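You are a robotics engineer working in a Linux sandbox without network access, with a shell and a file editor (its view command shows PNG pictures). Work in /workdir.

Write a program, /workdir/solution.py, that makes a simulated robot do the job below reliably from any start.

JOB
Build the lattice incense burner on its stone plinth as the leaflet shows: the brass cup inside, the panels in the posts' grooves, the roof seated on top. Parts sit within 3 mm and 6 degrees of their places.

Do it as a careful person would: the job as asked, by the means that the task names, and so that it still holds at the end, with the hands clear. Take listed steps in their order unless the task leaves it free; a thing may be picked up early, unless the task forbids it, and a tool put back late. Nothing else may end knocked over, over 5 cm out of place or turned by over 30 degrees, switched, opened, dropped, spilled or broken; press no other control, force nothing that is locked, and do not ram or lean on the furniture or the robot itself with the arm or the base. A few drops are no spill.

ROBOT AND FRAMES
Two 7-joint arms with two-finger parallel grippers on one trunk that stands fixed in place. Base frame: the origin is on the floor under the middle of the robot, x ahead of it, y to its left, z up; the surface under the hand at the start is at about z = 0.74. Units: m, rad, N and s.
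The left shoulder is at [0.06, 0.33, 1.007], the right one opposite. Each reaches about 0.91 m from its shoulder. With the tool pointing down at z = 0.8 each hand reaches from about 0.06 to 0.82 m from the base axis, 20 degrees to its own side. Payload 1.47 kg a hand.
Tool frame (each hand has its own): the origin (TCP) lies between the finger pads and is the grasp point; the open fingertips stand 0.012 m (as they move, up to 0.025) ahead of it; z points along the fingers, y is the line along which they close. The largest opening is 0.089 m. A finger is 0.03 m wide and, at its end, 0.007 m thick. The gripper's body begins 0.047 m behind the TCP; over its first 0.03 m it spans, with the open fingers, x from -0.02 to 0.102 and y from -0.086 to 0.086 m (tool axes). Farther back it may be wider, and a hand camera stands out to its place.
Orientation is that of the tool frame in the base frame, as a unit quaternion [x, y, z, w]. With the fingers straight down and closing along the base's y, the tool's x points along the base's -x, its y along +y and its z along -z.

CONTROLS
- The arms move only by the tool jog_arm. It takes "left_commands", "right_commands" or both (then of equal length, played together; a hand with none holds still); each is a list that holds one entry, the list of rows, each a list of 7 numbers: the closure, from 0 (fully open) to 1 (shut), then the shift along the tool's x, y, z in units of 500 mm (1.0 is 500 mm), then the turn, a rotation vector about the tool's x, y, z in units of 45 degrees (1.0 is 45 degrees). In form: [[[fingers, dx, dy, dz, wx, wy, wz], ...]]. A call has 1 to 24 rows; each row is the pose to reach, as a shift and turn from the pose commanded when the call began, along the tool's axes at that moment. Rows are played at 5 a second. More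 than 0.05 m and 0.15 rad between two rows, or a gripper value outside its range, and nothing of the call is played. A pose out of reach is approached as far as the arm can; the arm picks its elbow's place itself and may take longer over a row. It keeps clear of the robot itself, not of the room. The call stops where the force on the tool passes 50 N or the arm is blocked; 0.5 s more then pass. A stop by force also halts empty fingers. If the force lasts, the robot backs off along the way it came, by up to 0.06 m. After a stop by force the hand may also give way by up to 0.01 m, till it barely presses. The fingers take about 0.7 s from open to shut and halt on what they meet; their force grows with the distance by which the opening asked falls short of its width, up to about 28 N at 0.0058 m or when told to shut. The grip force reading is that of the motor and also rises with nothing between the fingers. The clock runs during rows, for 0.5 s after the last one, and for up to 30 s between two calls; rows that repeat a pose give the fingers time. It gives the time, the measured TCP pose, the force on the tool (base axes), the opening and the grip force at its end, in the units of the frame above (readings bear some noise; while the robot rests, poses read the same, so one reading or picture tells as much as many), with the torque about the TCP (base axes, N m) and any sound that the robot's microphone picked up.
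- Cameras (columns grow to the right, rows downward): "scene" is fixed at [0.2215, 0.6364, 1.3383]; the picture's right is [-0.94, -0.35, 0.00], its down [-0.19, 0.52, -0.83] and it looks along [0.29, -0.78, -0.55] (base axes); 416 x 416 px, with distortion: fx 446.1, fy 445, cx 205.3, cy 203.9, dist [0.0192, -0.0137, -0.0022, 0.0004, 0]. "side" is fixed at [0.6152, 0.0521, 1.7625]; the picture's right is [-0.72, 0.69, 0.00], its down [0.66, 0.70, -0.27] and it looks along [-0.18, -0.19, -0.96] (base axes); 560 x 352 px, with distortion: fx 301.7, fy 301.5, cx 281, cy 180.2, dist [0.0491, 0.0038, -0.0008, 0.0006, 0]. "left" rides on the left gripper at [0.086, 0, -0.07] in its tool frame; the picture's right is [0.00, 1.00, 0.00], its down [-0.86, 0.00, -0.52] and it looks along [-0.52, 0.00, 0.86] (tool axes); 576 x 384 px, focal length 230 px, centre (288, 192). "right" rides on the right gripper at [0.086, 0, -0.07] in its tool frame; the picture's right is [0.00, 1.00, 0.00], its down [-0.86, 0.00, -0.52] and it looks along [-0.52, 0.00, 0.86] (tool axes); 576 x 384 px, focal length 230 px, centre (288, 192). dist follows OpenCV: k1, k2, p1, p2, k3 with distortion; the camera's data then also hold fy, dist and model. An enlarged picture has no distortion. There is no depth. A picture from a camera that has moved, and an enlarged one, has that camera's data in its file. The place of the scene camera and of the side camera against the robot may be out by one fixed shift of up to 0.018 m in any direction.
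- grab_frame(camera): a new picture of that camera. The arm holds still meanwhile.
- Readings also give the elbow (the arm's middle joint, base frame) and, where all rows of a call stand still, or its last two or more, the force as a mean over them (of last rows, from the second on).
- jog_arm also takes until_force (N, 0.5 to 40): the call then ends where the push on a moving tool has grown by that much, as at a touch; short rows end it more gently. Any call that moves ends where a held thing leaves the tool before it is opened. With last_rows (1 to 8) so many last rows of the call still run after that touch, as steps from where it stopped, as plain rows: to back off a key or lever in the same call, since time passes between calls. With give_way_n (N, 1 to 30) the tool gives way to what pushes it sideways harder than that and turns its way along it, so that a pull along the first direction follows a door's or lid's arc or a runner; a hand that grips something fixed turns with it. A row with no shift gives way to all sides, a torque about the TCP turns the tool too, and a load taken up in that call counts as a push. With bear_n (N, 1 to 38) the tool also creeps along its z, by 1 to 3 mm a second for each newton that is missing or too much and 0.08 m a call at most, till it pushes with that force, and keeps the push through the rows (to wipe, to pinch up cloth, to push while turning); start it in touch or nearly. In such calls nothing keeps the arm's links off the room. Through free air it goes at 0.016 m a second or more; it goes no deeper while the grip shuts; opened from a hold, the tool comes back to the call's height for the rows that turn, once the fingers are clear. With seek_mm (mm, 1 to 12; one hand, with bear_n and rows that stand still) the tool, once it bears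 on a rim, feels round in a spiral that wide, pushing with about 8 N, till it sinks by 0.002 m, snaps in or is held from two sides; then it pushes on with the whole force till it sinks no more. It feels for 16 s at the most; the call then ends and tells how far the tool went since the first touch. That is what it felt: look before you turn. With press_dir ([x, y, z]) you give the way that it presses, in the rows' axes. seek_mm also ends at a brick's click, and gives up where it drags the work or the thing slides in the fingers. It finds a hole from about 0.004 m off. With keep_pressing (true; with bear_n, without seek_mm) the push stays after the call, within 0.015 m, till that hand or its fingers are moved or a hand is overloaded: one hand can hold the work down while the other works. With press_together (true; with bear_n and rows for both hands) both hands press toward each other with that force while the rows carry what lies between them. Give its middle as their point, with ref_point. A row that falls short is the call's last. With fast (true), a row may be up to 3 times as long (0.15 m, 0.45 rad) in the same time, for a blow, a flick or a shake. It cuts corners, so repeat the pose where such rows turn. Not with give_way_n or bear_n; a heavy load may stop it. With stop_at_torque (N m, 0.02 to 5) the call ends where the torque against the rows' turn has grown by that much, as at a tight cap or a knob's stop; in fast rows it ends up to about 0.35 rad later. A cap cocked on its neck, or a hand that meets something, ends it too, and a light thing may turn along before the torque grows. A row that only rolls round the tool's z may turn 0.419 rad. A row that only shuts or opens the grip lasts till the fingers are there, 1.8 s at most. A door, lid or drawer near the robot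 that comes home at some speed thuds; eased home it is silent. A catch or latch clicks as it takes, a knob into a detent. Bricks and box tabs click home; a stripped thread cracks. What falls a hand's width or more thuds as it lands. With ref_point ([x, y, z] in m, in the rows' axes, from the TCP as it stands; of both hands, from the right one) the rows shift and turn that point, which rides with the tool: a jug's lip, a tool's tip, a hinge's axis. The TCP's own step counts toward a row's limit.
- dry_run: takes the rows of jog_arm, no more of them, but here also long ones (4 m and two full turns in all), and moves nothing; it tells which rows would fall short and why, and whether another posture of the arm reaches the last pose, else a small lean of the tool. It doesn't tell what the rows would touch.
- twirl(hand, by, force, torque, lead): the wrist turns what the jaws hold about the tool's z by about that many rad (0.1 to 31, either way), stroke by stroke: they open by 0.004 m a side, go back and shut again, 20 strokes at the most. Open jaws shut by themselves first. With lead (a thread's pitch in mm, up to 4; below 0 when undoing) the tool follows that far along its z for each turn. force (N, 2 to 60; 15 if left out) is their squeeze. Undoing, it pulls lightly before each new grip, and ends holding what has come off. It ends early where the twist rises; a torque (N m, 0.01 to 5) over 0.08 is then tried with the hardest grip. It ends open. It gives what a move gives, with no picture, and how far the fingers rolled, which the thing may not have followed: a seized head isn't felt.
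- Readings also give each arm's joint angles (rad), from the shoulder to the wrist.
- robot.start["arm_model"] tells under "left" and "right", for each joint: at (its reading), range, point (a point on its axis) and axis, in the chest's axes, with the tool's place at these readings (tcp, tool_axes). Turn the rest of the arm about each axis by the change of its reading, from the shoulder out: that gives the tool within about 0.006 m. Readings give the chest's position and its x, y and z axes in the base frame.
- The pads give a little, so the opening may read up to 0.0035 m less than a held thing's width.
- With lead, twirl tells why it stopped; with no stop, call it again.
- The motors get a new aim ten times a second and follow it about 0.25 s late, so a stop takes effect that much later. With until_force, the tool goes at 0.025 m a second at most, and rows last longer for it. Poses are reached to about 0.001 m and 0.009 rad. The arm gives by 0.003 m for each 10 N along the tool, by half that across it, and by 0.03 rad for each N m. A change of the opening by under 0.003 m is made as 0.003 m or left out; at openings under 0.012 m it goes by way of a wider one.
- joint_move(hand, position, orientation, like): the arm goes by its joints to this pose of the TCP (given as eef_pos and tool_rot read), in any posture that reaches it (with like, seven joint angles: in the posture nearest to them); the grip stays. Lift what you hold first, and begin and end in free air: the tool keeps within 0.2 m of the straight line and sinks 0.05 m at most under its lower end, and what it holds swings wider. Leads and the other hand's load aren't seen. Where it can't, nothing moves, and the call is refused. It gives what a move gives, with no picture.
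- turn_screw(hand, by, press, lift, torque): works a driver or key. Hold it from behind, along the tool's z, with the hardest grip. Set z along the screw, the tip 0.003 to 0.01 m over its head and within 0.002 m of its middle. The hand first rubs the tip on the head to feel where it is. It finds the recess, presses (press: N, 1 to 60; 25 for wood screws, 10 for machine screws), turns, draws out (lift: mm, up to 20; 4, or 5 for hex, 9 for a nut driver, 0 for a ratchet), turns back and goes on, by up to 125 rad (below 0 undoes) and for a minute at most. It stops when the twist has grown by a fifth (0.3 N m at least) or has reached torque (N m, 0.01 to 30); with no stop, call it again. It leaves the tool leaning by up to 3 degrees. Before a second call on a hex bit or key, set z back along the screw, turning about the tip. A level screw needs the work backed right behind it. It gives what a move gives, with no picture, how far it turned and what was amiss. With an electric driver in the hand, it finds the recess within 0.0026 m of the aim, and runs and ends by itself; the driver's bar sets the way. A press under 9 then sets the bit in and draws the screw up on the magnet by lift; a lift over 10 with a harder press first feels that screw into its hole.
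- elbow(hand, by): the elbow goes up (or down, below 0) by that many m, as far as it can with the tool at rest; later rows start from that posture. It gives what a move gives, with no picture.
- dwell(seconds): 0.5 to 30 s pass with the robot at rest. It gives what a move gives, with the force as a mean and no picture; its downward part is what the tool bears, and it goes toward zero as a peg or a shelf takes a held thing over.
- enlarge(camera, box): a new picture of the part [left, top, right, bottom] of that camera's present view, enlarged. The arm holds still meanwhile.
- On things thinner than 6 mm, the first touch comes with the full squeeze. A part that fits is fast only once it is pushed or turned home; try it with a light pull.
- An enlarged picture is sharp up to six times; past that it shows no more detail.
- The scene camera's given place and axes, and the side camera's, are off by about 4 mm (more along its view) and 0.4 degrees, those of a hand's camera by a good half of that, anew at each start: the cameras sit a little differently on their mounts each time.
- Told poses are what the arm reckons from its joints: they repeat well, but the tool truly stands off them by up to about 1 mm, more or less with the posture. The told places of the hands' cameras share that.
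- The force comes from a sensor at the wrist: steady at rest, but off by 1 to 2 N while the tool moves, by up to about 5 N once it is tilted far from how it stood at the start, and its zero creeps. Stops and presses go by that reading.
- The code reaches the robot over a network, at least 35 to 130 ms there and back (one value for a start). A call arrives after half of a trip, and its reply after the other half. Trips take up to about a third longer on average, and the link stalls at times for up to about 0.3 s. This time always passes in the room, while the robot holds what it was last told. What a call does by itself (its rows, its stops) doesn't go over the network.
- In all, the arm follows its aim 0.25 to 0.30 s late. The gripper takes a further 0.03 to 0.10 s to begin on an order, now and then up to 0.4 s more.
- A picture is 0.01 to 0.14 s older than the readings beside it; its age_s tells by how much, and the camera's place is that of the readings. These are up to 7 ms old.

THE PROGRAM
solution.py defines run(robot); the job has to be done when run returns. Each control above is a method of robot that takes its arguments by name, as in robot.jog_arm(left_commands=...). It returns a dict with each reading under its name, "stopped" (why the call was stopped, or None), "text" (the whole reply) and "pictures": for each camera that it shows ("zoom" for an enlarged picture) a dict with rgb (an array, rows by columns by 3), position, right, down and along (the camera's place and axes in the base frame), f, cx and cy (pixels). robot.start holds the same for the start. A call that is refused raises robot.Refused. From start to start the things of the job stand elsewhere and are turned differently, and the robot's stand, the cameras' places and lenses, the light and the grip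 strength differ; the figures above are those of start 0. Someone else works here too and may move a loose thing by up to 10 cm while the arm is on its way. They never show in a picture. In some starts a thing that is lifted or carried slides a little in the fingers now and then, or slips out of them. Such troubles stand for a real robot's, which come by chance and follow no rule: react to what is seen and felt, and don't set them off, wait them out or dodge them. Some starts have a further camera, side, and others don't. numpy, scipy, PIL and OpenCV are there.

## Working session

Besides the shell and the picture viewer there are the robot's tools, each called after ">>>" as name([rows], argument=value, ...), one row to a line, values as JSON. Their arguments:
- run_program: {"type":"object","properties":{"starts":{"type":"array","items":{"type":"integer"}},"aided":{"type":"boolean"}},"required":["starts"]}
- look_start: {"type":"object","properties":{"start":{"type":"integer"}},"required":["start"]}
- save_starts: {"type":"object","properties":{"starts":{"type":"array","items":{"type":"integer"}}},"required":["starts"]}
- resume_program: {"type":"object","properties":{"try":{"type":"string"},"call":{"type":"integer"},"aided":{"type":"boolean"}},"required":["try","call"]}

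Start 0 reads:
time: 0.0
left_eef_pos: [0.4945, 0.0767, 1.0919]
left_tool_rot: [-0.001, 1.0, 0.0, 0.0]
left_force: [0.0, 0.0, 0.0]
left_moment: [0.0, 0.0, 0.0]
left_opening: 0.0888
left_grip_force: 0.1
left_joint angles: [0.206, 0.094, 0.344, 1.576, -0.033, 1.477, -2.588]
left_elbow: [0.132, 0.297, 1.2939]
right_eef_pos: [0.4367, -0.2767, 1.04]
right_tool_rot: [-0.001, 1.0, -0.001, 0.0]
right_force: [0.0, 0.0, 0.0]
right_moment: [0.0, 0.0, 0.0]
right_opening: 0.0888
right_grip_force: 0.1
right_joint angles: [1.546, -0.834, -0.984, 2.117, -0.665, 1.573, -2.388]
right_elbow: [0.0991, -0.528, 1.2251]
chest position: [0.0, -0.0, 1.007]
chest axes: [[1.0, 0.0004, 0.0], [-0.0004, 1.0, 0.0], [0.0, 0.0, 1.0]]
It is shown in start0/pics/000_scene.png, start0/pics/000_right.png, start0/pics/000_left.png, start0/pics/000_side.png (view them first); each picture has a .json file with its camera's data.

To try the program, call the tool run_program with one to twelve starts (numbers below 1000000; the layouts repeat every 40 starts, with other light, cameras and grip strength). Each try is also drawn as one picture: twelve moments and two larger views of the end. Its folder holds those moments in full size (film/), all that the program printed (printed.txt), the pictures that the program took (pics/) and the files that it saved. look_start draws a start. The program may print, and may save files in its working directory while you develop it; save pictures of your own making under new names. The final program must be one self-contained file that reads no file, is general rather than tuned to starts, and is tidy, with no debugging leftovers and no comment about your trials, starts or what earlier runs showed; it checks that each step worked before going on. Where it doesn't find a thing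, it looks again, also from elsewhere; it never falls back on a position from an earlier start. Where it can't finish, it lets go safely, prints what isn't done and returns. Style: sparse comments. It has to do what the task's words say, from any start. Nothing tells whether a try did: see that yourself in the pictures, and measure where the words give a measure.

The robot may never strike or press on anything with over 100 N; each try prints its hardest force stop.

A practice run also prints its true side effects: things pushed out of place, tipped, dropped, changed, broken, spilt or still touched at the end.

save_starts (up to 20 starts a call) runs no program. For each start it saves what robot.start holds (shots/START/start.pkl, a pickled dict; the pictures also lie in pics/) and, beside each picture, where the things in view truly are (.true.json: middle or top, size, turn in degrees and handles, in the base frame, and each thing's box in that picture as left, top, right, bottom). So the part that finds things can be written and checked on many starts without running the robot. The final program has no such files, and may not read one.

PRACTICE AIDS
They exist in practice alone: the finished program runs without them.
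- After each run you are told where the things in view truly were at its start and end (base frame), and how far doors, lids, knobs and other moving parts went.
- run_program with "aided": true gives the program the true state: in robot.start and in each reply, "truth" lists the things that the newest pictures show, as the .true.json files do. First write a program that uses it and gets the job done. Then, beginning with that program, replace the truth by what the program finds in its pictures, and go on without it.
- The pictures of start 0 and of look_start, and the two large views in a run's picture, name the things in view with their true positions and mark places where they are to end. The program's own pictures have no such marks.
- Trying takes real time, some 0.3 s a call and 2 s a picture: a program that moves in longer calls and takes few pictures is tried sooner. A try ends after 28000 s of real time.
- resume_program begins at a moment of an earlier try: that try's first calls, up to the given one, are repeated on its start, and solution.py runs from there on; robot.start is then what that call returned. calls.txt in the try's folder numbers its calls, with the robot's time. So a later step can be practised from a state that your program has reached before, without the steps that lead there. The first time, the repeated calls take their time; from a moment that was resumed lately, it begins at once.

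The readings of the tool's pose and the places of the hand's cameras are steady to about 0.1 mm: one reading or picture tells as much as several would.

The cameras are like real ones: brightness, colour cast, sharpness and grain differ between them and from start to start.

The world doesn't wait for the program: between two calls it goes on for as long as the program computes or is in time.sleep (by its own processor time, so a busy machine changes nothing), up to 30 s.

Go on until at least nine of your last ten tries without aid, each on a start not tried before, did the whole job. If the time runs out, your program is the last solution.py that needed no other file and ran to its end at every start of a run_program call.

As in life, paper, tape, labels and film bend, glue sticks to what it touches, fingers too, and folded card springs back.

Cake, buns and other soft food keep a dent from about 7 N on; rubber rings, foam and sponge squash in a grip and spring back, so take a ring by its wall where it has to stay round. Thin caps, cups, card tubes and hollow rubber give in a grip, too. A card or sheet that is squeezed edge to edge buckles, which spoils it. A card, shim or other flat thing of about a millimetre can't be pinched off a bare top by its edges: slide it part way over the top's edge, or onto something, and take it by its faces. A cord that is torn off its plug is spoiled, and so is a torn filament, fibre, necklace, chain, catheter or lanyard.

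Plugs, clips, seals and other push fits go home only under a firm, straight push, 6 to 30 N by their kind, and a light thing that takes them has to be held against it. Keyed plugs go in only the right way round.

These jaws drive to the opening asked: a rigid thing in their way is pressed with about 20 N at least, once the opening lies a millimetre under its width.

```bash
cd /workdir; ls -laR . | head -60; cat start0/pics/*.json; nproc; free -g; python3 -c "import cv2, scipy, numpy; print(cv2.__version__, scipy.__version__, numpy.__version__)"
```

```text
.:
total 16
drwxr-xr-x  4 agent agent 4096 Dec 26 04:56 .
drwxr-xr-x 22 root  root  4096 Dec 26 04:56 ..
drwxr-xr-x  2 agent agent 4096 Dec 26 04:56 pics
drwxr-xr-x  3 agent agent 4096 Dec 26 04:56 start0

./pics:
total 8
drwxr-xr-x 2 agent agent 4096 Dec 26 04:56 .
drwxr-xr-x 4 agent agent 4096 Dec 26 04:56 ..

./start0:
total 12
drwxr-xr-x 3 agent agent 4096 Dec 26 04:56 .
drwxr-xr-x 4 agent agent 4096 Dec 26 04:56 ..
drwxr-xr-x 2 agent agent 4096 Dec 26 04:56 pics

./start0/pics:
total 1232
drwxr-xr-x 2 agent agent   4096 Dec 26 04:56 .
drwxr-xr-x 3 agent agent   4096 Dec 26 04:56 ..
-rw-r--r-- 1 agent agent    197 Jan  1  1970 000_left.json
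-rw-r--r-- 1 agent agent 295012 Jan  1  1970 000_left.png
-rw-r--r-- 1 agent agent    196 Jan  1  1970 000_right.json
-rw-r--r-- 1 agent agent 355510 Jan  1  1970 000_right.png
-rw-r--r-- 1 agent agent    278 Jan  1  1970 000_scene.json
-rw-r--r-- 1 agent agent 266195 Jan  1  1970 000_scene.png
-rw-r--r-- 1 agent agent    275 Jan  1  1970 000_side.json
-rw-r--r-- 1 agent agent 314042 Jan  1  1970 000_side.png
{"position": [0.4081, 0.0765, 1.1618], "right": [0.0002, 1.0, -0.0002], "down": [0.8557, -0.0001, 0.5175], "along": [0.5175, -0.0003, -0.8557], "f": 229.9, "cx": 288.0, "cy": 192.0, "age_s": 0.033}{"position": [0.351, -0.2769, 1.1106], "right": [0.0008, 1.0, -0.0015], "down": [0.8558, 0.0001, 0.5174], "along": [0.5174, -0.0017, -0.8558], "f": 229.9, "cx": 288.0, "cy": 192.0, "age_s": 0.019}{"position": [0.2215, 0.6364, 1.3383], "right": [-0.9363, -0.3512, 0.0], "down": [-0.1942, 0.5177, -0.8332], "along": [0.2926, -0.7802, -0.5529], "f": 446.1, "cx": 205.3, "cy": 203.9, "fy": 445.0, "dist": [0.0192, -0.0137, -0.0022, 0.0004, 0], "model": "radial", "age_s": 0.039}{"position": [0.6152, 0.0521, 1.7625], "right": [-0.7243, 0.6895, 0.0], "down": [0.6648, 0.6984, -0.2651], "along": [-0.1828, -0.192, -0.9642], "f": 301.7, "cx": 281.0, "cy": 180.2, "fy": 301.5, "dist": [0.0491, 0.0038, -0.0008, 0.0006, 0], "model": "radial", "age_s": 0.034}2
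               total        used        free      shared  buff/cache   available
Mem:               3           0           3           0           0           3
Swap:              0           0           0
4.12.0 1.16.1 2.3.5
```

View /workdir/start0/pics/000_scene.png

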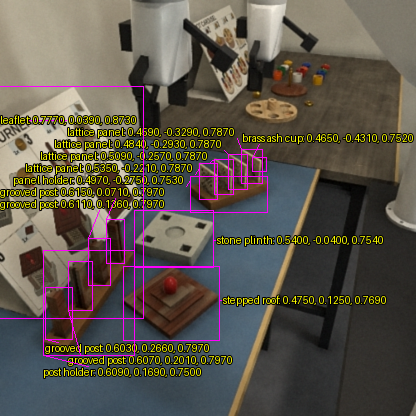

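View /workdir/start0/pics/000_right.png

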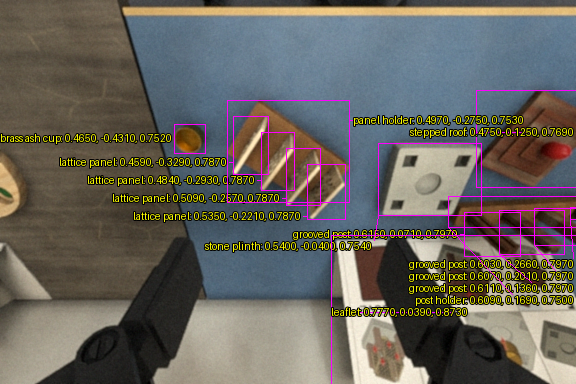

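View /workdir/start0/pics/000_left.png

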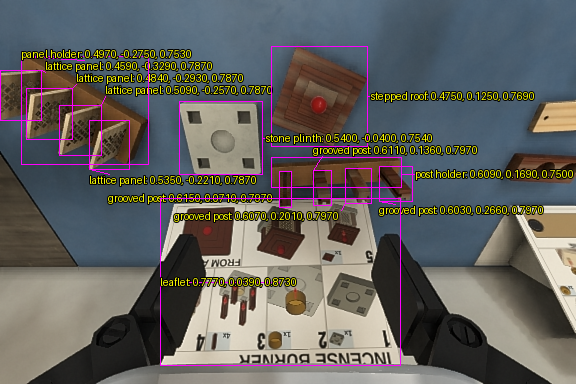

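View /workdir/start0/pics/000_side.png

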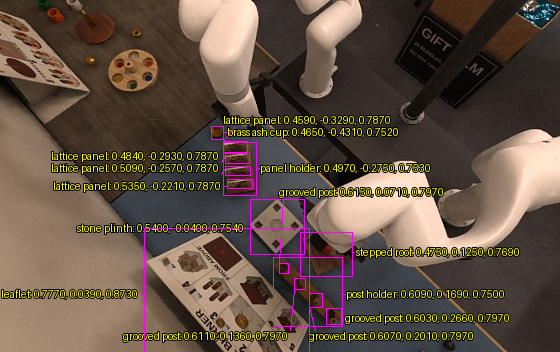

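>>> save_starts(starts=[0,1,2,3,4,5,6,7,8,9,10,11,12,13,14,15,16,17,18,19])

```text
shots/0: start.pkl, pics/000_scene.true.json, pics/000_right.true.json, pics/000_left.true.json, pics/000_side.true.json
shots/1: start.pkl, pics/000_scene.true.json, pics/000_right.true.json, pics/000_left.true.json, pics/000_side.true.json
shots/2: start.pkl, pics/000_scene.true.json, pics/000_right.true.json, pics/000_left.true.json, pics/000_side.true.json
shots/3: start.pkl, pics/000_scene.true.json, pics/000_right.true.json, pics/000_left.true.json, pics/000_side.true.json
shots/4: start.pkl, pics/000_scene.true.json, pics/000_right.true.json, pics/000_left.true.json, pics/000_side.true.json
shots/5: start.pkl, pics/000_scene.true.json, pics/000_right.true.json, pics/000_left.true.json, pics/000_side.true.json
shots/6: start.pkl, pics/000_scene.true.json, pics/000_right.true.json, pics/000_left.true.json, pics/000_side.true.json
shots/7: start.pkl, pics/000_scene.true.json, pics/000_right.true.json, pics/000_left.true.json, pics/000_side.true.json
shots/8: start.pkl, pics/000_scene.true.json, pics/000_right.true.json, pics/000_left.true.json, pics/000_side.true.json
shots/9: start.pkl, pics/000_scene.true.json, pics/000_right.true.json, pics/000_left.true.json, pics/000_side.true.json
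shots/10: start.pkl, pics/000_scene.true.json, pics/000_right.true.json, pics/000_left.true.json, pics/000_side.true.json
shots/11: start.pkl, pics/000_scene.true.json, pics/000_right.true.json, pics/000_left.true.json, pics/000_side.true.json
shots/12: start.pkl, pics/000_scene.true.json, pics/000_right.true.json, pics/000_left.true.json, pics/000_side.true.json
shots/13: start.pkl, pics/000_scene.true.json, pics/000_right.true.json, pics/000_left.true.json, pics/000_side.true.json
shots/14: start.pkl, pics/000_scene.true.json, pics/000_right.true.json, pics/000_left.true.json, pics/000_side.true.json
shots/15: start.pkl, pics/000_scene.true.json, pics/000_right.true.json, pics/000_left.true.json, pics/000_side.true.json
shots/16: start.pkl, pics/000_scene.true.json, pics/000_right.true.json, pics/000_left.true.json, pics/000_side.true.json
shots/17: start.pkl, pics/000_scene.true.json, pics/000_right.true.json, pics/000_left.true.json, pics/000_side.true.json
shots/18: start.pkl, pics/000_scene.true.json, pics/000_right.true.json, pics/000_left.true.json, pics/000_side.true.json
shots/19: start.pkl, pics/000_scene.true.json, pics/000_right.true.json, pics/000_left.true.json, pics/000_side.true.json
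```

```bash
cd /workdir; ls -R shots/0; cat shots/0/pics/000_left.true.json; echo; python3 -c "
import pickle
d=pickle.load(open('shots/0/start.pkl','rb'))
for k,v in d.items():
    if k=='pictures':
        for c,p in v.items(): print(c,{a:(b.shape if hasattr(b,'shape') and a=='rgb' else b) for a,b in p.items()})
    else: print(k,repr(v))
"
```

```text
shots/0:
pics
start.pkl

shots/0/pics:
000_left.json
000_left.png
000_left.true.json
000_right.json
000_right.png
000_right.true.json
000_scene.json
000_scene.png
000_scene.true.json
000_side.json
000_side.png
000_side.true.json
{"time_s": 0.0, "things": [{"name": "brass ash cup", "centre": [0.465, -0.431, 0.752], "size": [0.04, 0.04, 0.024], "yaw": 90.0, "tilt": 0, "foot_top_z": [0.74, 0.764]}, {"name": "grooved post", "centre": [0.603, 0.266, 0.797], "size": [0.02, 0.02, 0.102], "yaw": -86.0, "tilt": 0, "foot_top_z": [0.746, 0.848], "box": [379, 166, 412, 201]}, {"name": "grooved post", "centre": [0.607, 0.201, 0.797], "size": [0.02, 0.02, 0.102], "yaw": 4.0, "tilt": 0, "foot_top_z": [0.746, 0.848], "box": [345, 168, 371, 203]}, {"name": "grooved post", "centre": [0.611, 0.136, 0.797], "size": [0.02, 0.02, 0.102], "yaw": -86.0, "tilt": 0, "foot_top_z": [0.746, 0.848], "box": [313, 170, 331, 205]}, {"name": "grooved post", "centre": [0.615, 0.071, 0.797], "size": [0.02, 0.02, 0.102], "yaw": -176.0, "tilt": 0, "foot_top_z": [0.746, 0.848], "box": [279, 171, 291, 207]}, {"name": "lattice panel", "centre": [0.535, -0.221, 0.787], "size": [0.073, 0.005, 0.083], "yaw": -35.0, "tilt": 0, "foot_top_z": [0.746, 0.829], "box": [89, 120, 129, 169]}, {"name": "lattice panel", "centre": [0.509, -0.257, 0.787], "size": [0.073, 0.005, 0.083], "yaw": -35.0, "tilt": 0, "foot_top_z": [0.746, 0.829], "box": [59, 105, 101, 155]}, {"name":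 "lattice panel", "centre": [0.484, -0.293, 0.787], "size": [0.073, 0.005, 0.083], "yaw": -35.0, "tilt": 0, "foot_top_z": [0.746, 0.829], "box": [26, 88, 72, 139]}, {"name": "lattice panel", "centre": [0.459, -0.329, 0.787], "size": [0.073, 0.005, 0.083], "yaw": -35.0, "tilt": 0, "foot_top_z": [0.746, 0.829], "box": [0, 70, 41, 120]}, {"name": "stepped roof", "centre": [0.475, 0.125, 0.769], "size": [0.124, 0.124, 0.059], "yaw": -111.0, "tilt": 0, "foot_top_z": [0.74, 0.799], "box": [271, 46, 367, 146]}, {"name": "panel holder", "centre": [0.497, -0.275, 0.753], "size": [0.176, 0.094, 0.026], "yaw": -125.0, "tilt": 0, "foot_top_z": [0.74, 0.766], "box": [21, 56, 148, 164]}, {"name": "stone plinth", "centre": [0.54, -0.04, 0.754], "size": [0.128, 0.128, 0.028], "yaw": -90.0, "tilt": 0, "foot_top_z": [0.74, 0.768], "box": [179, 101, 262, 174]}, {"name": "post holder", "centre": [0.609, 0.169, 0.75], "size": [0.25, 0.044, 0.02], "yaw": -86.0, "tilt": 0, "foot_top_z": [0.74, 0.76], "box": [271, 157, 401, 187]}, {"name": "leaflet", "centre": [0.777, 0.039, 0.873], "size": [0.42, 0.193, 0.265], "yaw": -88.0, "tilt": 0, "foot_top_z": [0.74, 1.005], "box": [160, 198, 400, 365]}]}
stopped None
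text 'time: 0.0\nleft_eef_pos: [0.4945, 0.0767, 1.0919]\nleft_tool_rot: [-0.001, 1.0, 0.0, 0.0]\nleft_force: [0.0, 0.0, 0.0]\nleft_moment: [0.0, 0.0, 0.0]\nleft_opening: 0.0888\nleft_grip_force: 0.1\nleft_joint angles: [0.206, 0.094, 0.344, 1.576, -0.033, 1.477, -2.588]\nleft_elbow: [0.132, 0.297, 1.2939]\nright_eef_pos: [0.4367, -0.2767, 1.04]\nright_tool_rot: [-0.001, 1.0, -0.001, 0.0]\nright_force: [0.0, 0.0, 0.0]\nright_moment: [0.0, 0.0, 0.0]\nright_opening: 0.0888\nright_grip_force: 0.1\nright_joint angles: [1.546, -0.834, -0.984, 2.117, -0.665, 1.573, -2.388]\nright_elbow: [0.0991, -0.528, 1.2251]\nchest position: [0.0, -0.0, 1.007]\nchest axes: [[1.0, 0.0004, 0.0], [-0.0004, 1.0, 0.0], [0.0, 0.0, 1.0]]'
time 0.0
left_eef_pos [0.4945, 0.0767, 1.0919]
left_tool_rot [-0.001, 1.0, 0.0, 0.0]
left_force [0.0, 0.0, 0.0]
left_moment [0.0, 0.0, 0.0]
left_opening 0.0888
left_grip_force 0.1
left_joint angles [0.206, 0.094, 0.344, 1.576, -0.033, 1.477, -2.588]
left_elbow [0.132, 0.297, 1.2939]
right_eef_pos [0.4367, -0.2767, 1.04]
right_tool_rot [-0.001, 1.0, -0.001, 0.0]
right_force [0.0, 0.0, 0.0]
right_moment [0.0, 0.0, 0.0]
right_opening 0.0888
right_grip_force 0.1
right_joint angles [1.546, -0.834, -0.984, 2.117, -0.665, 1.573, -2.388]
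right_elbow [0.0991, -0.528, 1.2251]
chest position [0.0, -0.0, 1.007]
chest axes [[1.0, 0.0004, 0.0], [-0.0004, 1.0, 0.0], [0.0, 0.0, 1.0]]
scene {'position': array([0.2215, 0.6364, 1.3383]), 'right': array([-0.9363, -0.3512,  0.    ]), 'down': array([-0.1942,  0.5177, -0.8332]), 'along': array([ 0.2926, -0.7802, -0.5529]), 'f': 446.1, 'cx': 205.3, 'cy': 203.9, 'fy': 445.0, 'dist': array([ 0.0192, -0.0137, -0.0022,  0.0004,  0.    ]), 'model': 'radial', 'age_s': 0.039, 'rgb': (416, 416, 3)}
right {'position': array([ 0.351 , -0.2769,  1.1106]), 'right': array([ 8.0e-04,  1.0e+00, -1.5e-03]), 'down': array([8.558e-01, 1.000e-04, 5.174e-01]), 'along': array([ 0.5174, -0.0017, -0.8558]), 'f': 229.9, 'cx': 288.0, 'cy': 192.0, 'age_s': 0.019, 'rgb': (384, 576, 3)}
left {'position': array([0.4081, 0.0765, 1.1618]), 'right': array([ 2.e-04,  1.e+00, -2.e-04]), 'down': array([ 8.557e-01, -1.000e-04,  5.175e-01]), 'along': array([ 5.175e-01, -3.000e-04, -8.557e-01]), 'f': 229.9, 'cx': 288.0, 'cy': 192.0, 'age_s': 0.033, 'rgb': (384, 576, 3)}
side {'position': array([0.6152, 0.0521, 1.7625]), 'right': array([-0.7243,  0.6895,  0.    ]), 'down': array([ 0.6648,  0.6984, -0.2651]), 'along': array([-0.1828, -0.192 , -0.9642]), 'f': 301.7, 'cx': 281.0, 'cy': 180.2, 'fy': 301.5, 'dist': array([ 0.0491,  0.0038, -0.0008,  0.0006,  0.    ]), 'model': 'radial', 'age_s': 0.034, 'rgb': (352, 560, 3)}
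arm_model {'left': {'at': [0.20647, 0.09477, 0.344, 1.57603, -0.03229, 1.47585, -2.58815], 'range': [[-3.05433, 3.05433], [-2.02458, 2.05949], [-3.05433, 3.05433], [-0.05236, 3.15905], [-3.05433, 3.05433], [-1.65806, 3.10669], [-3.05433, 3.05433]], 'point': [[0.06, 0.33, 0.0], [0.06, 0.33, 0.0], [0.0871, 0.3243, 0.2917], [0.1317, 0.2969, 0.287], [0.4295, 0.1164, 0.3318], [0.4295, 0.1164, 0.3318], [0.4943, 0.0765, 0.2348]], 'axis': [[0.0, 0.0, -1.0], [0.2049, 0.9788, 0.0], [-0.0927, 0.0194, -0.9955], [0.5216, 0.8526, -0.0319], [-0.8477, 0.5221, 0.0944], [0.5244, 0.8515, 0.0002], [-0.0004, 0.0, 1.0]], 'slides': [False, False, False, False, False, False, False], 'tcp': [0.4944, 0.0765, 0.085], 'tool_axes': [[-1.0, -0.0014, -0.0004], [-0.0014, 1.0, 0.0], [0.0004, 0.0, -1.0]]}, 'right': {'at': [1.54654, -0.83374, -0.98384, 2.11691, -0.66567, 1.57307, -2.38778], 'range': [[-3.05433, 3.05433], [-2.02458, 2.05949], [-3.05433, 3.05433], [-0.05236, 3.15905], [-3.05433, 3.05433], [-1.65806, 3.10669], [-3.05433, 3.05433]], 'point': [[0.06, -0.33, 0.0], [0.06, -0.33, 0.0], [0.0548, -0.5469, 0.1969], [0.0989, -0.5284, 0.2185], [0.3811, -0.3286, 0.2799], [0.3811, -0.3286, 0.2799], [0.4364, -0.2766, 0.1828]], 'axis': [[0.0, 0.0, 1.0], [-0.9997, 0.0242, 0.0], [-0.0179, -0.7402, 0.6721], [-0.5401, 0.5729, 0.6165], [0.7283, 0.6852, 0.0013], [-0.6852, 0.7283, -0.0013], [0.0002, -0.0016, -1.0]], 'slides': [False, False, False, False, False, False, False], 'tcp': [0.4365, -0.2769, 0.033], 'tool_axes': [[-1.0, -0.0012, -0.0002], [-0.0012, 1.0, -0.0016], [0.0002, -0.0016, -1.0]]}}
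```

>>> save_starts(starts=[20,21,22,23,24,25,26,27,28,29,30,31,32,33,34,35,36,37,38,39])

```text
shots/20: start.pkl, pics/000_scene.true.json, pics/000_right.true.json, pics/000_left.true.json, pics/000_side.true.json
shots/21: start.pkl, pics/000_scene.true.json, pics/000_right.true.json, pics/000_left.true.json, pics/000_side.true.json
shots/22: start.pkl, pics/000_scene.true.json, pics/000_right.true.json, pics/000_left.true.json, pics/000_side.true.json
shots/23: start.pkl, pics/000_scene.true.json, pics/000_right.true.json, pics/000_left.true.json, pics/000_side.true.json
shots/24: start.pkl, pics/000_scene.true.json, pics/000_right.true.json, pics/000_left.true.json, pics/000_side.true.json
shots/25: start.pkl, pics/000_scene.true.json, pics/000_right.true.json, pics/000_left.true.json, pics/000_side.true.json
shots/26: start.pkl, pics/000_scene.true.json, pics/000_right.true.json, pics/000_left.true.json, pics/000_side.true.json
shots/27: start.pkl, pics/000_scene.true.json, pics/000_right.true.json, pics/000_left.true.json, pics/000_side.true.json
shots/28: start.pkl, pics/000_scene.true.json, pics/000_right.true.json, pics/000_left.true.json, pics/000_side.true.json
shots/29: start.pkl, pics/000_scene.true.json, pics/000_right.true.json, pics/000_left.true.json, pics/000_side.true.json
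shots/30: start.pkl, pics/000_scene.true.json, pics/000_right.true.json, pics/000_left.true.json, pics/000_side.true.json
shots/31: start.pkl, pics/000_scene.true.json, pics/000_right.true.json, pics/000_left.true.json, pics/000_side.true.json
shots/32: start.pkl, pics/000_scene.true.json, pics/000_right.true.json, pics/000_left.true.json, pics/000_side.true.json
shots/33: start.pkl, pics/000_scene.true.json, pics/000_right.true.json, pics/000_left.true.json, pics/000_side.true.json
shots/34: start.pkl, pics/000_scene.true.json, pics/000_right.true.json, pics/000_left.true.json, pics/000_side.true.json
shots/35: start.pkl, pics/000_scene.true.json, pics/000_right.true.json, pics/000_left.true.json, pics/000_side.true.json
shots/36: start.pkl, pics/000_scene.true.json, pics/000_right.true.json, pics/000_left.true.json, pics/000_side.true.json
shots/37: start.pkl, pics/000_scene.true.json, pics/000_right.true.json, pics/000_left.true.json, pics/000_side.true.json
shots/38: start.pkl, pics/000_scene.true.json, pics/000_right.true.json, pics/000_left.true.json, pics/000_side.true.json
shots/39: start.pkl, pics/000_scene.true.json, pics/000_right.true.json, pics/000_left.true.json, pics/000_side.true.json
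```

```bash
cd /workdir; cat > tools_list.py <<'E'
import json,pickle,sys,glob
for s in range(40):
    try: d=pickle.load(open(f'shots/{s}/start.pkl','rb'))
    except: continue
    th={}
    T=json.load(open(f'shots/{s}/pics/000_left.true.json'))['things']
    print('==',s,d['left_eef_pos'],d['right_eef_pos'],d['chest position'],list(d['pictures']), len(T))
    for t in T:
        if t['name'] in('grooved post','lattice panel'):
            th.setdefault(t['name'],[]).append(t)
        else: print('   ',t['name'],t['centre'],t['size'],t['yaw'],t['tilt'])
    for k,v in th.items(): print('   ',k,v[0]['size'],v[0]['foot_top_z'],[(t['centre'][:2],t['yaw']) for t in v])
E
python3 tools_list.py | head -150
```

```text
== 0 [0.4945, 0.0767, 1.0919] [0.4367, -0.2767, 1.04] [0.0, -0.0, 1.007] ['scene', 'right', 'left', 'side'] 14
    brass ash cup [0.465, -0.431, 0.752] [0.04, 0.04, 0.024] 90.0 0
    stepped roof [0.475, 0.125, 0.769] [0.124, 0.124, 0.059] -111.0 0
    panel holder [0.497, -0.275, 0.753] [0.176, 0.094, 0.026] -125.0 0
    stone plinth [0.54, -0.04, 0.754] [0.128, 0.128, 0.028] -90.0 0
    post holder [0.609, 0.169, 0.75] [0.25, 0.044, 0.02] -86.0 0
    leaflet [0.777, 0.039, 0.873] [0.42, 0.193, 0.265] -88.0 0
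    grooved post [0.02, 0.02, 0.102] [0.746, 0.848] [([0.603, 0.266], -86.0), ([0.607, 0.201], 4.0), ([0.611, 0.136], -86.0), ([0.615, 0.071], -176.0)]
    lattice panel [0.073, 0.005, 0.083] [0.746, 0.829] [([0.535, -0.221], -35.0), ([0.509, -0.257], -35.0), ([0.484, -0.293], -35.0), ([0.459, -0.329], -35.0)]
== 1 [0.3241, 0.6308, 1.084] [0.3693, -0.1293, 1.0781] [-0.0, -0.0001, 1.007] ['scene', 'right', 'left', 'side'] 14
    brass ash cup [0.666, -0.136, 0.752] [0.04, 0.04, 0.024] -87.0 0
    stepped roof [0.533, 0.371, 0.769] [0.124, 0.124, 0.059] -28.0 0
    panel holder [0.539, -0.07, 0.753] [0.176, 0.094, 0.026] -114.0 0
    black thumb nut [0.51, 0.71, 0.752] [0.027, 0.027, 0.024] -90.0 0
    brass collar [0.51, 0.8, 0.744] [0.018, 0.018, 0.008] -90.0 0
    swivel cover [0.6, 0.73, 0.746] [0.124, 0.05, 0.012] -87.0 0
    grooved post [0.02, 0.02, 0.102] [0.746, 0.848] [([0.683, 0.421], -81.0), ([0.693, 0.357], 9.0), ([0.704, 0.293], -81.0), ([0.714, 0.229], -171.0)]
    lattice panel [0.073, 0.005, 0.083] [0.746, 0.829] [([0.566, -0.01], -24.0), ([0.548, -0.05], -24.0), ([0.53, -0.09], -24.0), ([0.512, -0.13], -24.0)]
== 2 [0.4555, 0.0814, 1.0015] [0.4483, -0.3244, 1.0536] [-0.0001, 0.0001, 1.007] ['scene', 'right', 'left', 'side'] 14
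    brass ash cup [0.655, -0.387, 0.752] [0.04, 0.04, 0.024] 52.0 0
    stepped roof [0.411, 0.172, 0.769] [0.124, 0.124, 0.059] -136.0 0
    stone plinth [0.54, -0.04, 0.754] [0.128, 0.128, 0.028] -90.0 0
    panel holder [0.424, -0.266, 0.753] [0.176, 0.094, 0.026] -117.0 0
    post holder [0.565, 0.245, 0.75] [0.25, 0.044, 0.02] -86.0 0
    leaflet [0.753, 0.061, 0.873] [0.42, 0.193, 0.265] -94.0 0
    grooved post [0.02, 0.02, 0.102] [0.746, 0.848] [([0.558, 0.342], -86.0), ([0.563, 0.278], 4.0), ([0.567, 0.213], -86.0), ([0.572, 0.148], -176.0)]
    lattice panel [0.073, 0.005, 0.083] [0.746, 0.829] [([0.455, -0.207], -27.0), ([0.434, -0.246], -27.0), ([0.414, -0.285], -27.0), ([0.394, -0.324], -27.0)]
== 3 [0.4732, 0.6389, 1.0237] [0.4114, -0.2122, 1.0807] [-0.0001, 0.0002, 1.007] ['scene', 'right', 'left', 'side'] 16
    brass ash cup [0.355, -0.237, 0.752] [0.04, 0.04, 0.024] -143.0 0
    stepped roof [0.42, 0.138, 0.769] [0.124, 0.124, 0.059] -139.0 0
    swivel cover [0.5, 0.58, 0.746] [0.124, 0.05, 0.012] -87.0 0
    brass collar [0.41, 0.65, 0.744] [0.018, 0.018, 0.008] -90.0 0
    black thumb nut [0.41, 0.56, 0.752] [0.027, 0.027, 0.024] -90.0 0
    dark tier [0.6, 0.58, 0.751] [0.124, 0.05, 0.023] -93.0 0
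    bottom tier [0.55, 0.78, 0.793] [0.124, 0.05, 0.098] -90.0 0
    panel holder [0.586, -0.224, 0.753] [0.176, 0.094, 0.026] -66.0 0
    grooved post [0.02, 0.02, 0.102] [0.746, 0.848] [([0.615, 0.333], -90.0), ([0.614, 0.268], 0.0), ([0.614, 0.203], -90.0), ([0.613, 0.138], 180.0)]
    lattice panel [0.073, 0.005, 0.083] [0.746, 0.829] [([0.559, -0.163], 24.0), ([0.577, -0.204], 24.0), ([0.595, -0.244], 24.0), ([0.613, -0.284], 24.0)]
== 4 [0.4381, 0.1499, 1.0547] [0.3786, -0.2655, 1.0793] [0.0001, -0.0, 1.007] ['scene', 'right', 'left', 'side'] 13
    brass ash cup [0.65, -0.366, 0.752] [0.04, 0.04, 0.024] -159.0 0
    stepped roof [0.482, 0.19, 0.769] [0.124, 0.124, 0.059] 79.0 0
    panel holder [0.481, -0.262, 0.753] [0.176, 0.094, 0.026] -96.0 0
    post holder [0.606, 0.232, 0.75] [0.25, 0.044, 0.02] -94.0 0
    stone plinth [0.59, -0.04, 0.754] [0.128, 0.128, 0.028] -90.0 0
    grooved post [0.02, 0.02, 0.102] [0.746, 0.848] [([0.613, 0.329], -94.0), ([0.608, 0.264], -4.0), ([0.603, 0.199], -94.0), ([0.598, 0.135], 176.0)]
    lattice panel [0.073, 0.005, 0.083] [0.746, 0.829] [([0.488, -0.196], -6.0), ([0.483, -0.24], -6.0), ([0.478, -0.284], -6.0), ([0.474, -0.328], -6.0)]
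== 5 [0.4816, 0.6274, 1.0135] [0.438, -0.2572, 1.0692] [0.0, 0.0002, 1.007] ['scene', 'right', 'left', 'side'] 16
    brass ash cup [0.548, -0.267, 0.752] [0.04, 0.04, 0.024] -162.0 0
    stepped roof [0.574, 0.186, 0.769] [0.124, 0.124, 0.059] -133.0 0
    brass collar [0.51, 0.65, 0.744] [0.018, 0.018, 0.008] -90.0 0
    black thumb nut [0.51, 0.56, 0.752] [0.027, 0.027, 0.024] -90.0 0
    swivel cover [0.6, 0.58, 0.746] [0.124, 0.05, 0.012] -87.0 0
    bottom tier [0.65, 0.78, 0.793] [0.124, 0.05, 0.098] -90.0 0
    dark tier [0.7, 0.58, 0.751] [0.124, 0.05, 0.023] -93.0 0
    panel holder [0.66, -0.261, 0.753] [0.176, 0.094, 0.026] -97.0 0
    grooved post [0.02, 0.02, 0.102] [0.746, 0.848] [([0.736, 0.295], -97.0), ([0.728, 0.23], -7.0), ([0.72, 0.166], -97.0), ([0.712, 0.101], 173.0)]
    lattice panel [0.073, 0.005, 0.083] [0.746, 0.829] [([0.669, -0.195], -7.0), ([0.663, -0.239], -7.0), ([0.657, -0.282], -7.0), ([0.651, -0.326], -7.0)]
== 6 [0.4529, 0.6648, 1.0214] [0.4254, -0.1821, 1.0368] [-0.0, -0.0001, 1.007] ['scene', 'right', 'left', 'side'] 16
    brass ash cup [0.375, 0.028, 0.752] [0.04, 0.04, 0.024] -135.0 0
    stepped roof [0.437, 0.199, 0.769] [0.124, 0.124, 0.059] 85.0 0
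    brass collar [0.41, 0.65, 0.744] [0.018, 0.018, 0.008] -90.0 0
    panel holder [0.418, -0.223, 0.753] [0.176, 0.094, 0.026] -111.0 0
    swivel cover [0.5, 0.58, 0.746] [0.124, 0.05, 0.012] -87.0 0
    black thumb nut [0.41, 0.56, 0.752] [0.027, 0.027, 0.024] -90.0 0
    bottom tier [0.55, 0.78, 0.793] [0.124, 0.05, 0.098] -90.0 0
    dark tier [0.6, 0.58, 0.751] [0.124, 0.05, 0.023] -93.0 0
    grooved post [0.02, 0.02, 0.102] [0.746, 0.848] [([0.594, 0.312], -81.0), ([0.604, 0.248], 9.0), ([0.614, 0.184], -81.0), ([0.624, 0.119], -171.0)]
    lattice panel [0.073, 0.005, 0.083] [0.746, 0.829] [([0.442, -0.161], -21.0), ([0.426, -0.203], -21.0), ([0.411, -0.244], -21.0), ([0.395, -0.285], -21.0)]
== 7 [0.4538, 0.6635, 1.0771] [0.522, -0.3067, 1.0001] [0.0001, 0.0002, 1.0069] ['scene', 'right', 'left', 'side'] 16
    brass ash cup [0.497, 0.048, 0.752] [0.04, 0.04, 0.024] 20.0 0
    stepped roof [0.55, 0.25, 0.769] [0.124, 0.124, 0.059] -90.0 0
    panel holder [0.606, -0.249, 0.753] [0.176, 0.094, 0.026] -112.0 0
    brass collar [0.51, 0.65, 0.744] [0.018, 0.018, 0.008] -90.0 0
    black thumb nut [0.51, 0.56, 0.752] [0.027, 0.027, 0.024] -90.0 0
    swivel cover [0.6, 0.58, 0.746] [0.124, 0.05, 0.012] -87.0 0
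    stone plinth [0.64, -0.04, 0.754] [0.128, 0.128, 0.028] -90.0 0
    bottom tier [0.65, 0.78, 0.793] [0.124, 0.05, 0.098] -90.0 0
    grooved post [0.02, 0.02, 0.102] [0.746, 0.848] [([0.688, 0.308], -86.0), ([0.693, 0.243], 4.0), ([0.698, 0.178], -86.0), ([0.702, 0.113], -176.0)]
    lattice panel [0.073, 0.005, 0.083] [0.746, 0.829] [([0.631, -0.188], -22.0), ([0.614, -0.229], -22.0), ([0.598, -0.27], -22.0), ([0.581, -0.311], -22.0)]
== 8 [0.3757, 0.2703, 1.0943] [0.4867, -0.6206, 0.9866] [0.0001, 0.0001, 1.0071] ['scene', 'right', 'left', 'side'] 12
    brass ash cup [0.629, 0.219, 0.752] [0.04, 0.04, 0.024] -120.0 0
    stepped roof [0.556, 0.399, 0.769] [0.124, 0.124, 0.059] 107.0 0
    carousel disc [0.677, -0.69, 0.765] [0.18, 0.18, 0.05] -70.0 0
    carousel foot [0.667, -0.94, 0.786] [0.144, 0.144, 0.092] -90.0 0
    grooved post [0.02, 0.02, 0.102] [0.746, 0.848] [([0.72, 0.466], -96.0), ([0.713, 0.401], -6.0), ([0.707, 0.337], -96.0), ([0.7, 0.272], 174.0)]
    lattice panel [0.073, 0.005, 0.083] [0.746, 0.829] [([0.626, -0.11], 24.0), ([0.644, -0.151], 24.0), ([0.661, -0.191], 24.0), ([0.679, -0.231], 24.0)]
== 9 [0.452, 0.0989, 1.0161] [0.4356, -0.2634, 0.9994] [-0.0, 0.0001, 1.0069] ['scene', 'right', 'left', 'side'] 14
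    brass ash cup [0.387, -0.219, 0.752] [0.04, 0.04, 0.024] -65.0 0
    stepped roof [0.423, 0.193, 0.769] [0.124, 0.124, 0.059] 167.0 0
    panel holder [0.604, -0.274, 0.753] [0.176, 0.094, 0.026] -102.0 0
    stone plinth [0.54, -0.04, 0.754] [0.128, 0.128, 0.028] -90.0 0
    post holder [0.627, 0.234, 0.75] [0.25, 0.044, 0.02] -100.0 0
    leaflet [0.796, -0.006, 0.873] [0.42, 0.193, 0.265] -91.0 0
    grooved post [0.02, 0.02, 0.102] [0.746, 0.848] [([0.643, 0.33], -100.0), ([0.632, 0.266], -10.0), ([0.621, 0.202], -100.0), ([0.61, 0.138], 170.0)]
    lattice panel [0.073, 0.005, 0.083] [0.746, 0.829] [([0.618, -0.209], -12.0), ([0.609, -0.252], -12.0), ([0.6, -0.295], -12.0), ([0.59, -0.338], -12.0)]
== 10 [0.386, 0.5628, 1.0827] [0.3804, -0.2628, 1.0807] [0.0002, 0.0001, 1.0069] ['scene', 'right', 'left', 'side'] 16
    brass ash cup [0.431, -0.097, 0.752] [0.04, 0.04, 0.024] 28.0 0
    stepped roof [0.433, 0.223, 0.769] [0.124, 0.124, 0.059] -50.0 0
    black thumb nut [0.41, 0.56, 0.752] [0.027, 0.027, 0.024] -90.0 0
    brass collar [0.41, 0.65, 0.744] [0.018, 0.018, 0.008] -90.0 0
    swivel cover [0.5, 0.58, 0.746] [0.124, 0.05, 0.012] -87.0 0
    dark tier [0.6, 0.58, 0.751] [0.124, 0.05, 0.023] -93.0 0
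    panel holder [0.601, -0.299, 0.753] [0.176, 0.094, 0.026] -82.0 0
    bottom tier [0.55, 0.78, 0.793] [0.124, 0.05, 0.098] -90.0 0
    grooved post [0.02, 0.02, 0.102] [0.746, 0.848] [([0.595, 0.299], -88.0), ([0.598, 0.234], 2.0), ([0.6, 0.169], -88.0), ([0.602, 0.104], -178.0)]
    lattice panel [0.073, 0.005, 0.083] [0.746, 0.829] [([0.591, -0.233], 8.0), ([0.597, -0.277], 8.0), ([0.604, -0.32], 8.0), ([0.61, -0.364], 8.0)]
== 11 [0.4656, 0.6498, 1.0372] [0.3913, -0.2477, 1.0648] [-0.0001, -0.0, 1.0068] ['scene', 'right', 'left', 'side'] 16
    brass ash cup [0.488, -0.077, 0.752] [0.04, 0.04, 0.024] 117.0 0
    stepped roof [0.502, 0.112, 0.769] [0.124, 0.124, 0.059] 90.0 0
    brass collar [0.51, 0.65, 0.744] [0.018, 0.018, 0.008] -90.0 0
    black thumb nut [0.51, 0.56, 0.752] [0.027, 0.027, 0.024] -90.0 0
    swivel cover [0.6, 0.58, 0.746] [0.124, 0.05, 0.012] -87.0 0
    bottom tier [0.65, 0.78, 0.793] [0.124, 0.05, 0.098] -90.0 0
    dark tier [0.7, 0.58, 0.751] [0.124, 0.05, 0.023] -93.0 0
    panel holder [0.624, -0.252, 0.753] [0.176, 0.094, 0.026] -113.0 0
    grooved post [0.02, 0.02, 0.102] [0.746, 0.848] [([0.708, 0.305], -92.0), ([0.707, 0.24], -2.0), ([0.705, 0.175], -92.0), ([0.703, 0.11], 178.0)]
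    lattice panel [0.073, 0.005, 0.083] [0.746, 0.829] [([0.65, -0.192], -23.0), ([0.633, -0.232], -23.0), ([0.615, -0.273], -23.0), ([0.598, -0.313], -23.0)]
== 12 [0.4373, 0.3067, 0.9878] [0.442, -0.1373, 1.0535] [0.0, -0.0001, 1.0069] ['scene', 'right', 'left', 'side'] 14
    brass ash cup [0.594, 0.205, 0.752] [0.04, 0.04, 0.024] 2.0 0
    stepped roof [0.59, 0.369, 0.769] [0.124, 0.124, 0.059] 85.0 0
    panel holder [0.607, -0.12, 0.753] [0.176, 0.094, 0.026] -112.0 0
    post holder [0.721, 0.327, 0.75] [0.25, 0.044, 0.02] -93.0 0
    stone plinth [0.64, 0.06, 0.754] [0.128, 0.128, 0.028] -90.0 0
    black thumb nut [0.51, 0.66, 0.752] [0.027, 0.027, 0.024] -90.0 0
    grooved post [0.02, 0.02, 0.102] [0.746, 0.848] [([0.726, 0.425], -93.0), ([0.723, 0.36], -3.0), ([0.72, 0.295], -93.0), ([0.716, 0.23], 177.0)]
    lattice panel [0.073, 0.005, 0.083] [0.746, 0.829] [([0.631, -0.059], -22.0), ([0.615, -0.1], -22.0), ([0.599, -0.14], -22.0), ([0.582, -0.181], -22.0)]
== 13 [0.2773, 0.6661, 1.0624] [0.4108, -0.5233, 1.0669] [0.0001, 0.0, 1.007] ['scene', 'right', 'left', 'side'] 12
    brass ash cup [0.539, 0.167, 0.752] [0.04, 0.04, 0.024] -22.0 0
    stepped roof [0.599, 0.41, 0.769] [0.124, 0.124, 0.059] -157.0 0
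    black thumb nut [0.56, 0.76, 0.752] [0.027, 0.027, 0.024] -90.0 0
    carousel disc [0.677, -0.64, 0.765] [0.18, 0.18, 0.05] -70.0 0
    grooved post [0.02, 0.02, 0.102] [0.746, 0.848] [([0.738, 0.503], -86.0), ([0.742, 0.438], 4.0), ([0.747, 0.373], -86.0), ([0.751, 0.308], -176.0)]
    lattice panel [0.073, 0.005, 0.083] [0.746, 0.829] [([0.643, 0.042], -19.0), ([0.629, 0.001], -19.0), ([0.615, -0.041], -19.0), ([0.601, -0.083], -19.0)]
== 14 [0.3162, 0.6389, 1.0626] [0.3856, -0.5631, 1.0529] [-0.0, 0.0, 1.0071] ['scene', 'right', 'left', 'side'] 14
    brass ash cup [0.471, -0.061, 0.752] [0.04, 0.04, 0.024] 111.0 0
    stepped roof [0.499, 0.337, 0.769] [0.124, 0.124, 0.059] 84.0 0
    black thumb nut [0.51, 0.71, 0.752] [0.027, 0.027, 0.024] -90.0 0
    brass collar [0.51, 0.8, 0.744] [0.018, 0.018, 0.008] -90.0 0
    carousel disc [0.627, -0.69, 0.765] [0.18, 0.18, 0.05] -70.0 0
    swivel cover [0.6, 0.73, 0.746] [0.124, 0.05, 0.012] -87.0 0
    grooved post [0.02, 0.02, 0.102] [0.746, 0.848] [([0.666, 0.439], -104.0), ([0.65, 0.376], -14.0), ([0.635, 0.313], -104.0), ([0.62, 0.25], 166.0)]
    lattice panel [0.073, 0.005, 0.083] [0.746, 0.829] [([0.592, -0.021], -7.0), ([0.587, -0.065], -7.0), ([0.582, -0.109], -7.0), ([0.577, -0.152], -7.0)]
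== 15 [0.3198, 0.6349, 0.9993] [0.3823, -0.5679, 1.0847] [0.0001, -0.0001, 1.0069] ['scene', 'right', 'left', 'side'] 14
    brass ash cup [0.534, 0.021, 0.752] [0.04, 0.04, 0.024] -162.0 0
    stepped roof [0.564, 0.259, 0.769] [0.124, 0.124, 0.059] -173.0 0
    black thumb nut [0.51, 0.71, 0.752] [0.027, 0.027, 0.024] -90.0 0
    brass collar [0.51, 0.8, 0.744] [0.018, 0.018, 0.008] -90.0 0
    swivel cover [0.6, 0.73, 0.746] [0.124, 0.05, 0.012] -87.0 0
    carousel disc [0.627, -0.69, 0.765] [0.18, 0.18, 0.05] -70.0 0
    grooved post [0.02, 0.02, 0.102] [0.746, 0.848] [([0.703, 0.454], -89.0), ([0.704, 0.389], 1.0), ([0.705, 0.324], -89.0), ([0.706, 0.259], -179.0)]Traceback (most recent call last):
  File "/workdir/tools_list.py", line 11, in <module>
    else: print('   ',t['name'],t['centre'],t['size'],t['yaw'],t['tilt'])
          ~~~~~^^^^^^^^^^^^^^^^^^^^^^^^^^^^^^^^^^^^^^^^^^^^^^^^^^^^^^^^^^
BrokenPipeError: [Errno 32] Broken pipe
```

```bash
cd /workdir; cat > tools_list.py <<'E'
import json,pickle,sys,glob
def things(s):
    out=[]
    for f in glob.glob(f'shots/{s}/pics/*.true.json'):
        for t in json.load(open(f))['things']:
            if not any(o['name']==t['name'] and o['centre']==t['centre'] for o in out): out.append(t)
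    return out
if __name__=='__main__':
  for s in range(40):
    d=pickle.load(open(f'shots/{s}/start.pkl','rb'))
    T=things(s)
    def g(n):
        r=[t for t in T if t['name']==n]
        return '%6.3f %6.3f %4d'%(*r[0]['centre'][:2],r[0]['yaw']) if r else '       ---        '
    print('%2d'%s,'|'.join(g(n) for n in ['stone plinth','brass ash cup','stepped roof','panel holder','post holder','leaflet']),len(d['pictures']), 'L%.2f %.2f R%.2f %.2f'%(*d['left_eef_pos'][:2],*d['right_eef_pos'][:2]))
E
python3 tools_list.py
```

```text
 0  0.540 -0.040  -90| 0.465 -0.431   90| 0.475  0.125 -111| 0.497 -0.275 -125| 0.609  0.169  -86| 0.777  0.039  -88 4 L0.49 0.08 R0.44 -0.28
 1        ---        | 0.666 -0.136  -87| 0.533  0.371  -28| 0.539 -0.070 -114|       ---        |       ---         4 L0.32 0.63 R0.37 -0.13
 2  0.540 -0.040  -90| 0.655 -0.387   52| 0.411  0.172 -136| 0.424 -0.266 -117| 0.565  0.245  -86| 0.753  0.061  -94 4 L0.46 0.08 R0.45 -0.32
 3        ---        | 0.355 -0.237 -143| 0.420  0.138 -139| 0.586 -0.224  -66|       ---        |       ---         4 L0.47 0.64 R0.41 -0.21
 4  0.590 -0.040  -90| 0.650 -0.366 -159| 0.482  0.190   79| 0.481 -0.262  -96| 0.606  0.232  -94|       ---         4 L0.44 0.15 R0.38 -0.27
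 5        ---        | 0.548 -0.267 -162| 0.574  0.186 -133| 0.660 -0.261  -97|       ---        |       ---         4 L0.48 0.63 R0.44 -0.26
 6        ---        | 0.375  0.028 -135| 0.437  0.199   85| 0.418 -0.223 -111|       ---        |       ---         4 L0.45 0.66 R0.43 -0.18
 7  0.640 -0.040  -90| 0.497  0.048   20| 0.550  0.250  -90| 0.606 -0.249 -112|       ---        |       ---         4 L0.45 0.66 R0.52 -0.31
 8        ---        | 0.629  0.219 -120| 0.556  0.399  107|       ---        |       ---        |       ---         4 L0.38 0.27 R0.49 -0.62
 9  0.540 -0.040  -90| 0.387 -0.219  -65| 0.423  0.193  167| 0.604 -0.274 -102| 0.627  0.234 -100| 0.796 -0.006  -91 4 L0.45 0.10 R0.44 -0.26
10        ---        | 0.431 -0.097   28| 0.433  0.223  -50| 0.601 -0.299  -82|       ---        |       ---         4 L0.39 0.56 R0.38 -0.26
11        ---        | 0.488 -0.077  117| 0.502  0.112   90| 0.624 -0.252 -113|       ---        |       ---         4 L0.47 0.65 R0.39 -0.25
12  0.640  0.060  -90| 0.594  0.205    2| 0.590  0.369   85| 0.607 -0.120 -112| 0.721  0.327  -93|       ---         4 L0.44 0.31 R0.44 -0.14
13        ---        | 0.539  0.167  -22| 0.599  0.410 -157|       ---        |       ---        |       ---         4 L0.28 0.67 R0.41 -0.52
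14        ---        | 0.471 -0.061  111| 0.499  0.337   84|       ---        |       ---        |       ---         4 L0.32 0.64 R0.39 -0.56
15        ---        | 0.534  0.021 -162| 0.564  0.259 -173|       ---        |       ---        |       ---         4 L0.32 0.63 R0.38 -0.57
16  0.690  0.160  -90| 0.519  0.087  156| 0.572  0.400  118| 0.674 -0.020  -63|       ---        |       ---         4 L0.41 0.33 R0.52 -0.08
17  0.540 -0.040  -90| 0.479 -0.254  157| 0.480  0.139  156| 0.592 -0.285  -77| 0.612  0.211  -86| 0.788 -0.020  -90 4 L0.39 0.06 R0.55 -0.36
18  0.640  0.110  -90| 0.495  0.077   15| 0.537  0.371  -82| 0.601 -0.151  -79|       ---        |       ---         4 L0.31 0.64 R0.45 -0.09
19  0.690  0.060  -90| 0.549 -0.086  -70| 0.565  0.219 -179| 0.670 -0.148  -89|       ---        |       ---         4 L0.34 0.62 R0.44 -0.15
20        ---        | 0.612 -0.302  -59| 0.597  0.341 -107| 0.638 -0.149  -93|       ---        |       ---         4 L0.45 0.67 R0.41 -0.22
21        ---        | 0.561 -0.226  175| 0.574  0.257  -29| 0.700 -0.191  -91|       ---        |       ---         4 L0.46 0.66 R0.48 -0.25
22        ---        | 0.527 -0.101 -163| 0.580  0.394 -178|       ---        |       ---        |       ---         4 L0.32 0.63 R0.47 -0.64
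23  0.540 -0.040  -90| 0.648 -0.276 -160| 0.426  0.147  -71| 0.487 -0.246  -99| 0.578  0.218  -87| 0.777  0.001  -94 4 L0.38 0.10 R0.46 -0.27
24  0.540 -0.040  -90| 0.487 -0.357  169| 0.443  0.109   -1| 0.614 -0.250  -91| 0.634  0.229  -93| 0.790 -0.018  -92 4 L0.49 0.08 R0.40 -0.23
25  0.640  0.060  -90| 0.697 -0.327  141| 0.473  0.169   80| 0.584 -0.131 -106|       ---        |       ---         4 L0.36 0.60 R0.42 -0.18
26  0.690  0.010  -90| 0.572 -0.076   33| 0.582  0.238  126| 0.611 -0.222  -92| 0.750  0.240  -90|       ---         4 L0.45 0.21 R0.58 -0.32
27  0.640  0.060  -90| 0.507  0.127 -156| 0.557  0.358   95| 0.568 -0.169  -91|       ---        | 0.856 -0.062  -94 4 L0.33 0.63 R0.45 -0.12
28  0.640  0.060  -90| 0.518  0.192   89| 0.533  0.358  123|       ---        | 0.699  0.298  -91|       ---         4 L0.40 0.23 R0.39 -0.56
29  0.690  0.060  -90| 0.501  0.157 -107| 0.587  0.351  117| 0.660 -0.190  -58|       ---        |       ---         4 L0.33 0.63 R0.54 -0.22
30        ---        | 0.495 -0.037  146| 0.596  0.542 -180| 0.593 -0.055  -94|       ---        |       ---         4 L0.30 0.65 R0.38 -0.08
31  0.640  0.060  -90| 0.447 -0.028 -132| 0.532  0.374   32| 0.675 -0.139 -129| 0.701  0.314  -80| 0.889  0.098  -91 4 L0.58 0.33 R0.44 -0.14
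32        ---        | 0.484 -0.106  135| 0.579  0.238 -122|       ---        |       ---        |       ---         4 L0.35 0.61 R0.44 -0.68
33        ---        | 0.525  0.095  -17| 0.401  0.184 -162| 0.460 -0.263  -70|       ---        |       ---         4 L0.46 0.66 R0.42 -0.19
34        ---        | 0.512  0.142   12| 0.635  0.380  173| 0.603 -0.172  -87|       ---        |       ---         4 L0.33 0.62 R0.37 -0.12
35        ---        | 0.496 -0.168  -55| 0.555  0.345   54| 0.646 -0.162  -94|       ---        |       ---         4 L0.45 0.67 R0.41 -0.22
36        ---        | 0.507 -0.115   -2| 0.568  0.334  -52| 0.675 -0.080  -74|       ---        |       ---         4 L0.33 0.63 R0.43 -0.17
37        ---        | 0.409 -0.005  147| 0.467  0.188  -63| 0.566 -0.323  -84|       ---        |       ---         4 L0.48 0.63 R0.44 -0.22
38  0.540 -0.040  -90| 0.374 -0.032   68| 0.413  0.218 -147| 0.535 -0.255  -79| 0.595  0.234  -71|       ---         4 L0.43 0.17 R0.39 -0.25
39  0.640  0.060  -90| 0.526  0.042 -100| 0.549  0.402  149| 0.612 -0.180 -114| 0.690  0.302  -84| 0.868  0.173  -85 4 L0.49 0.30 R0.45 -0.11
```

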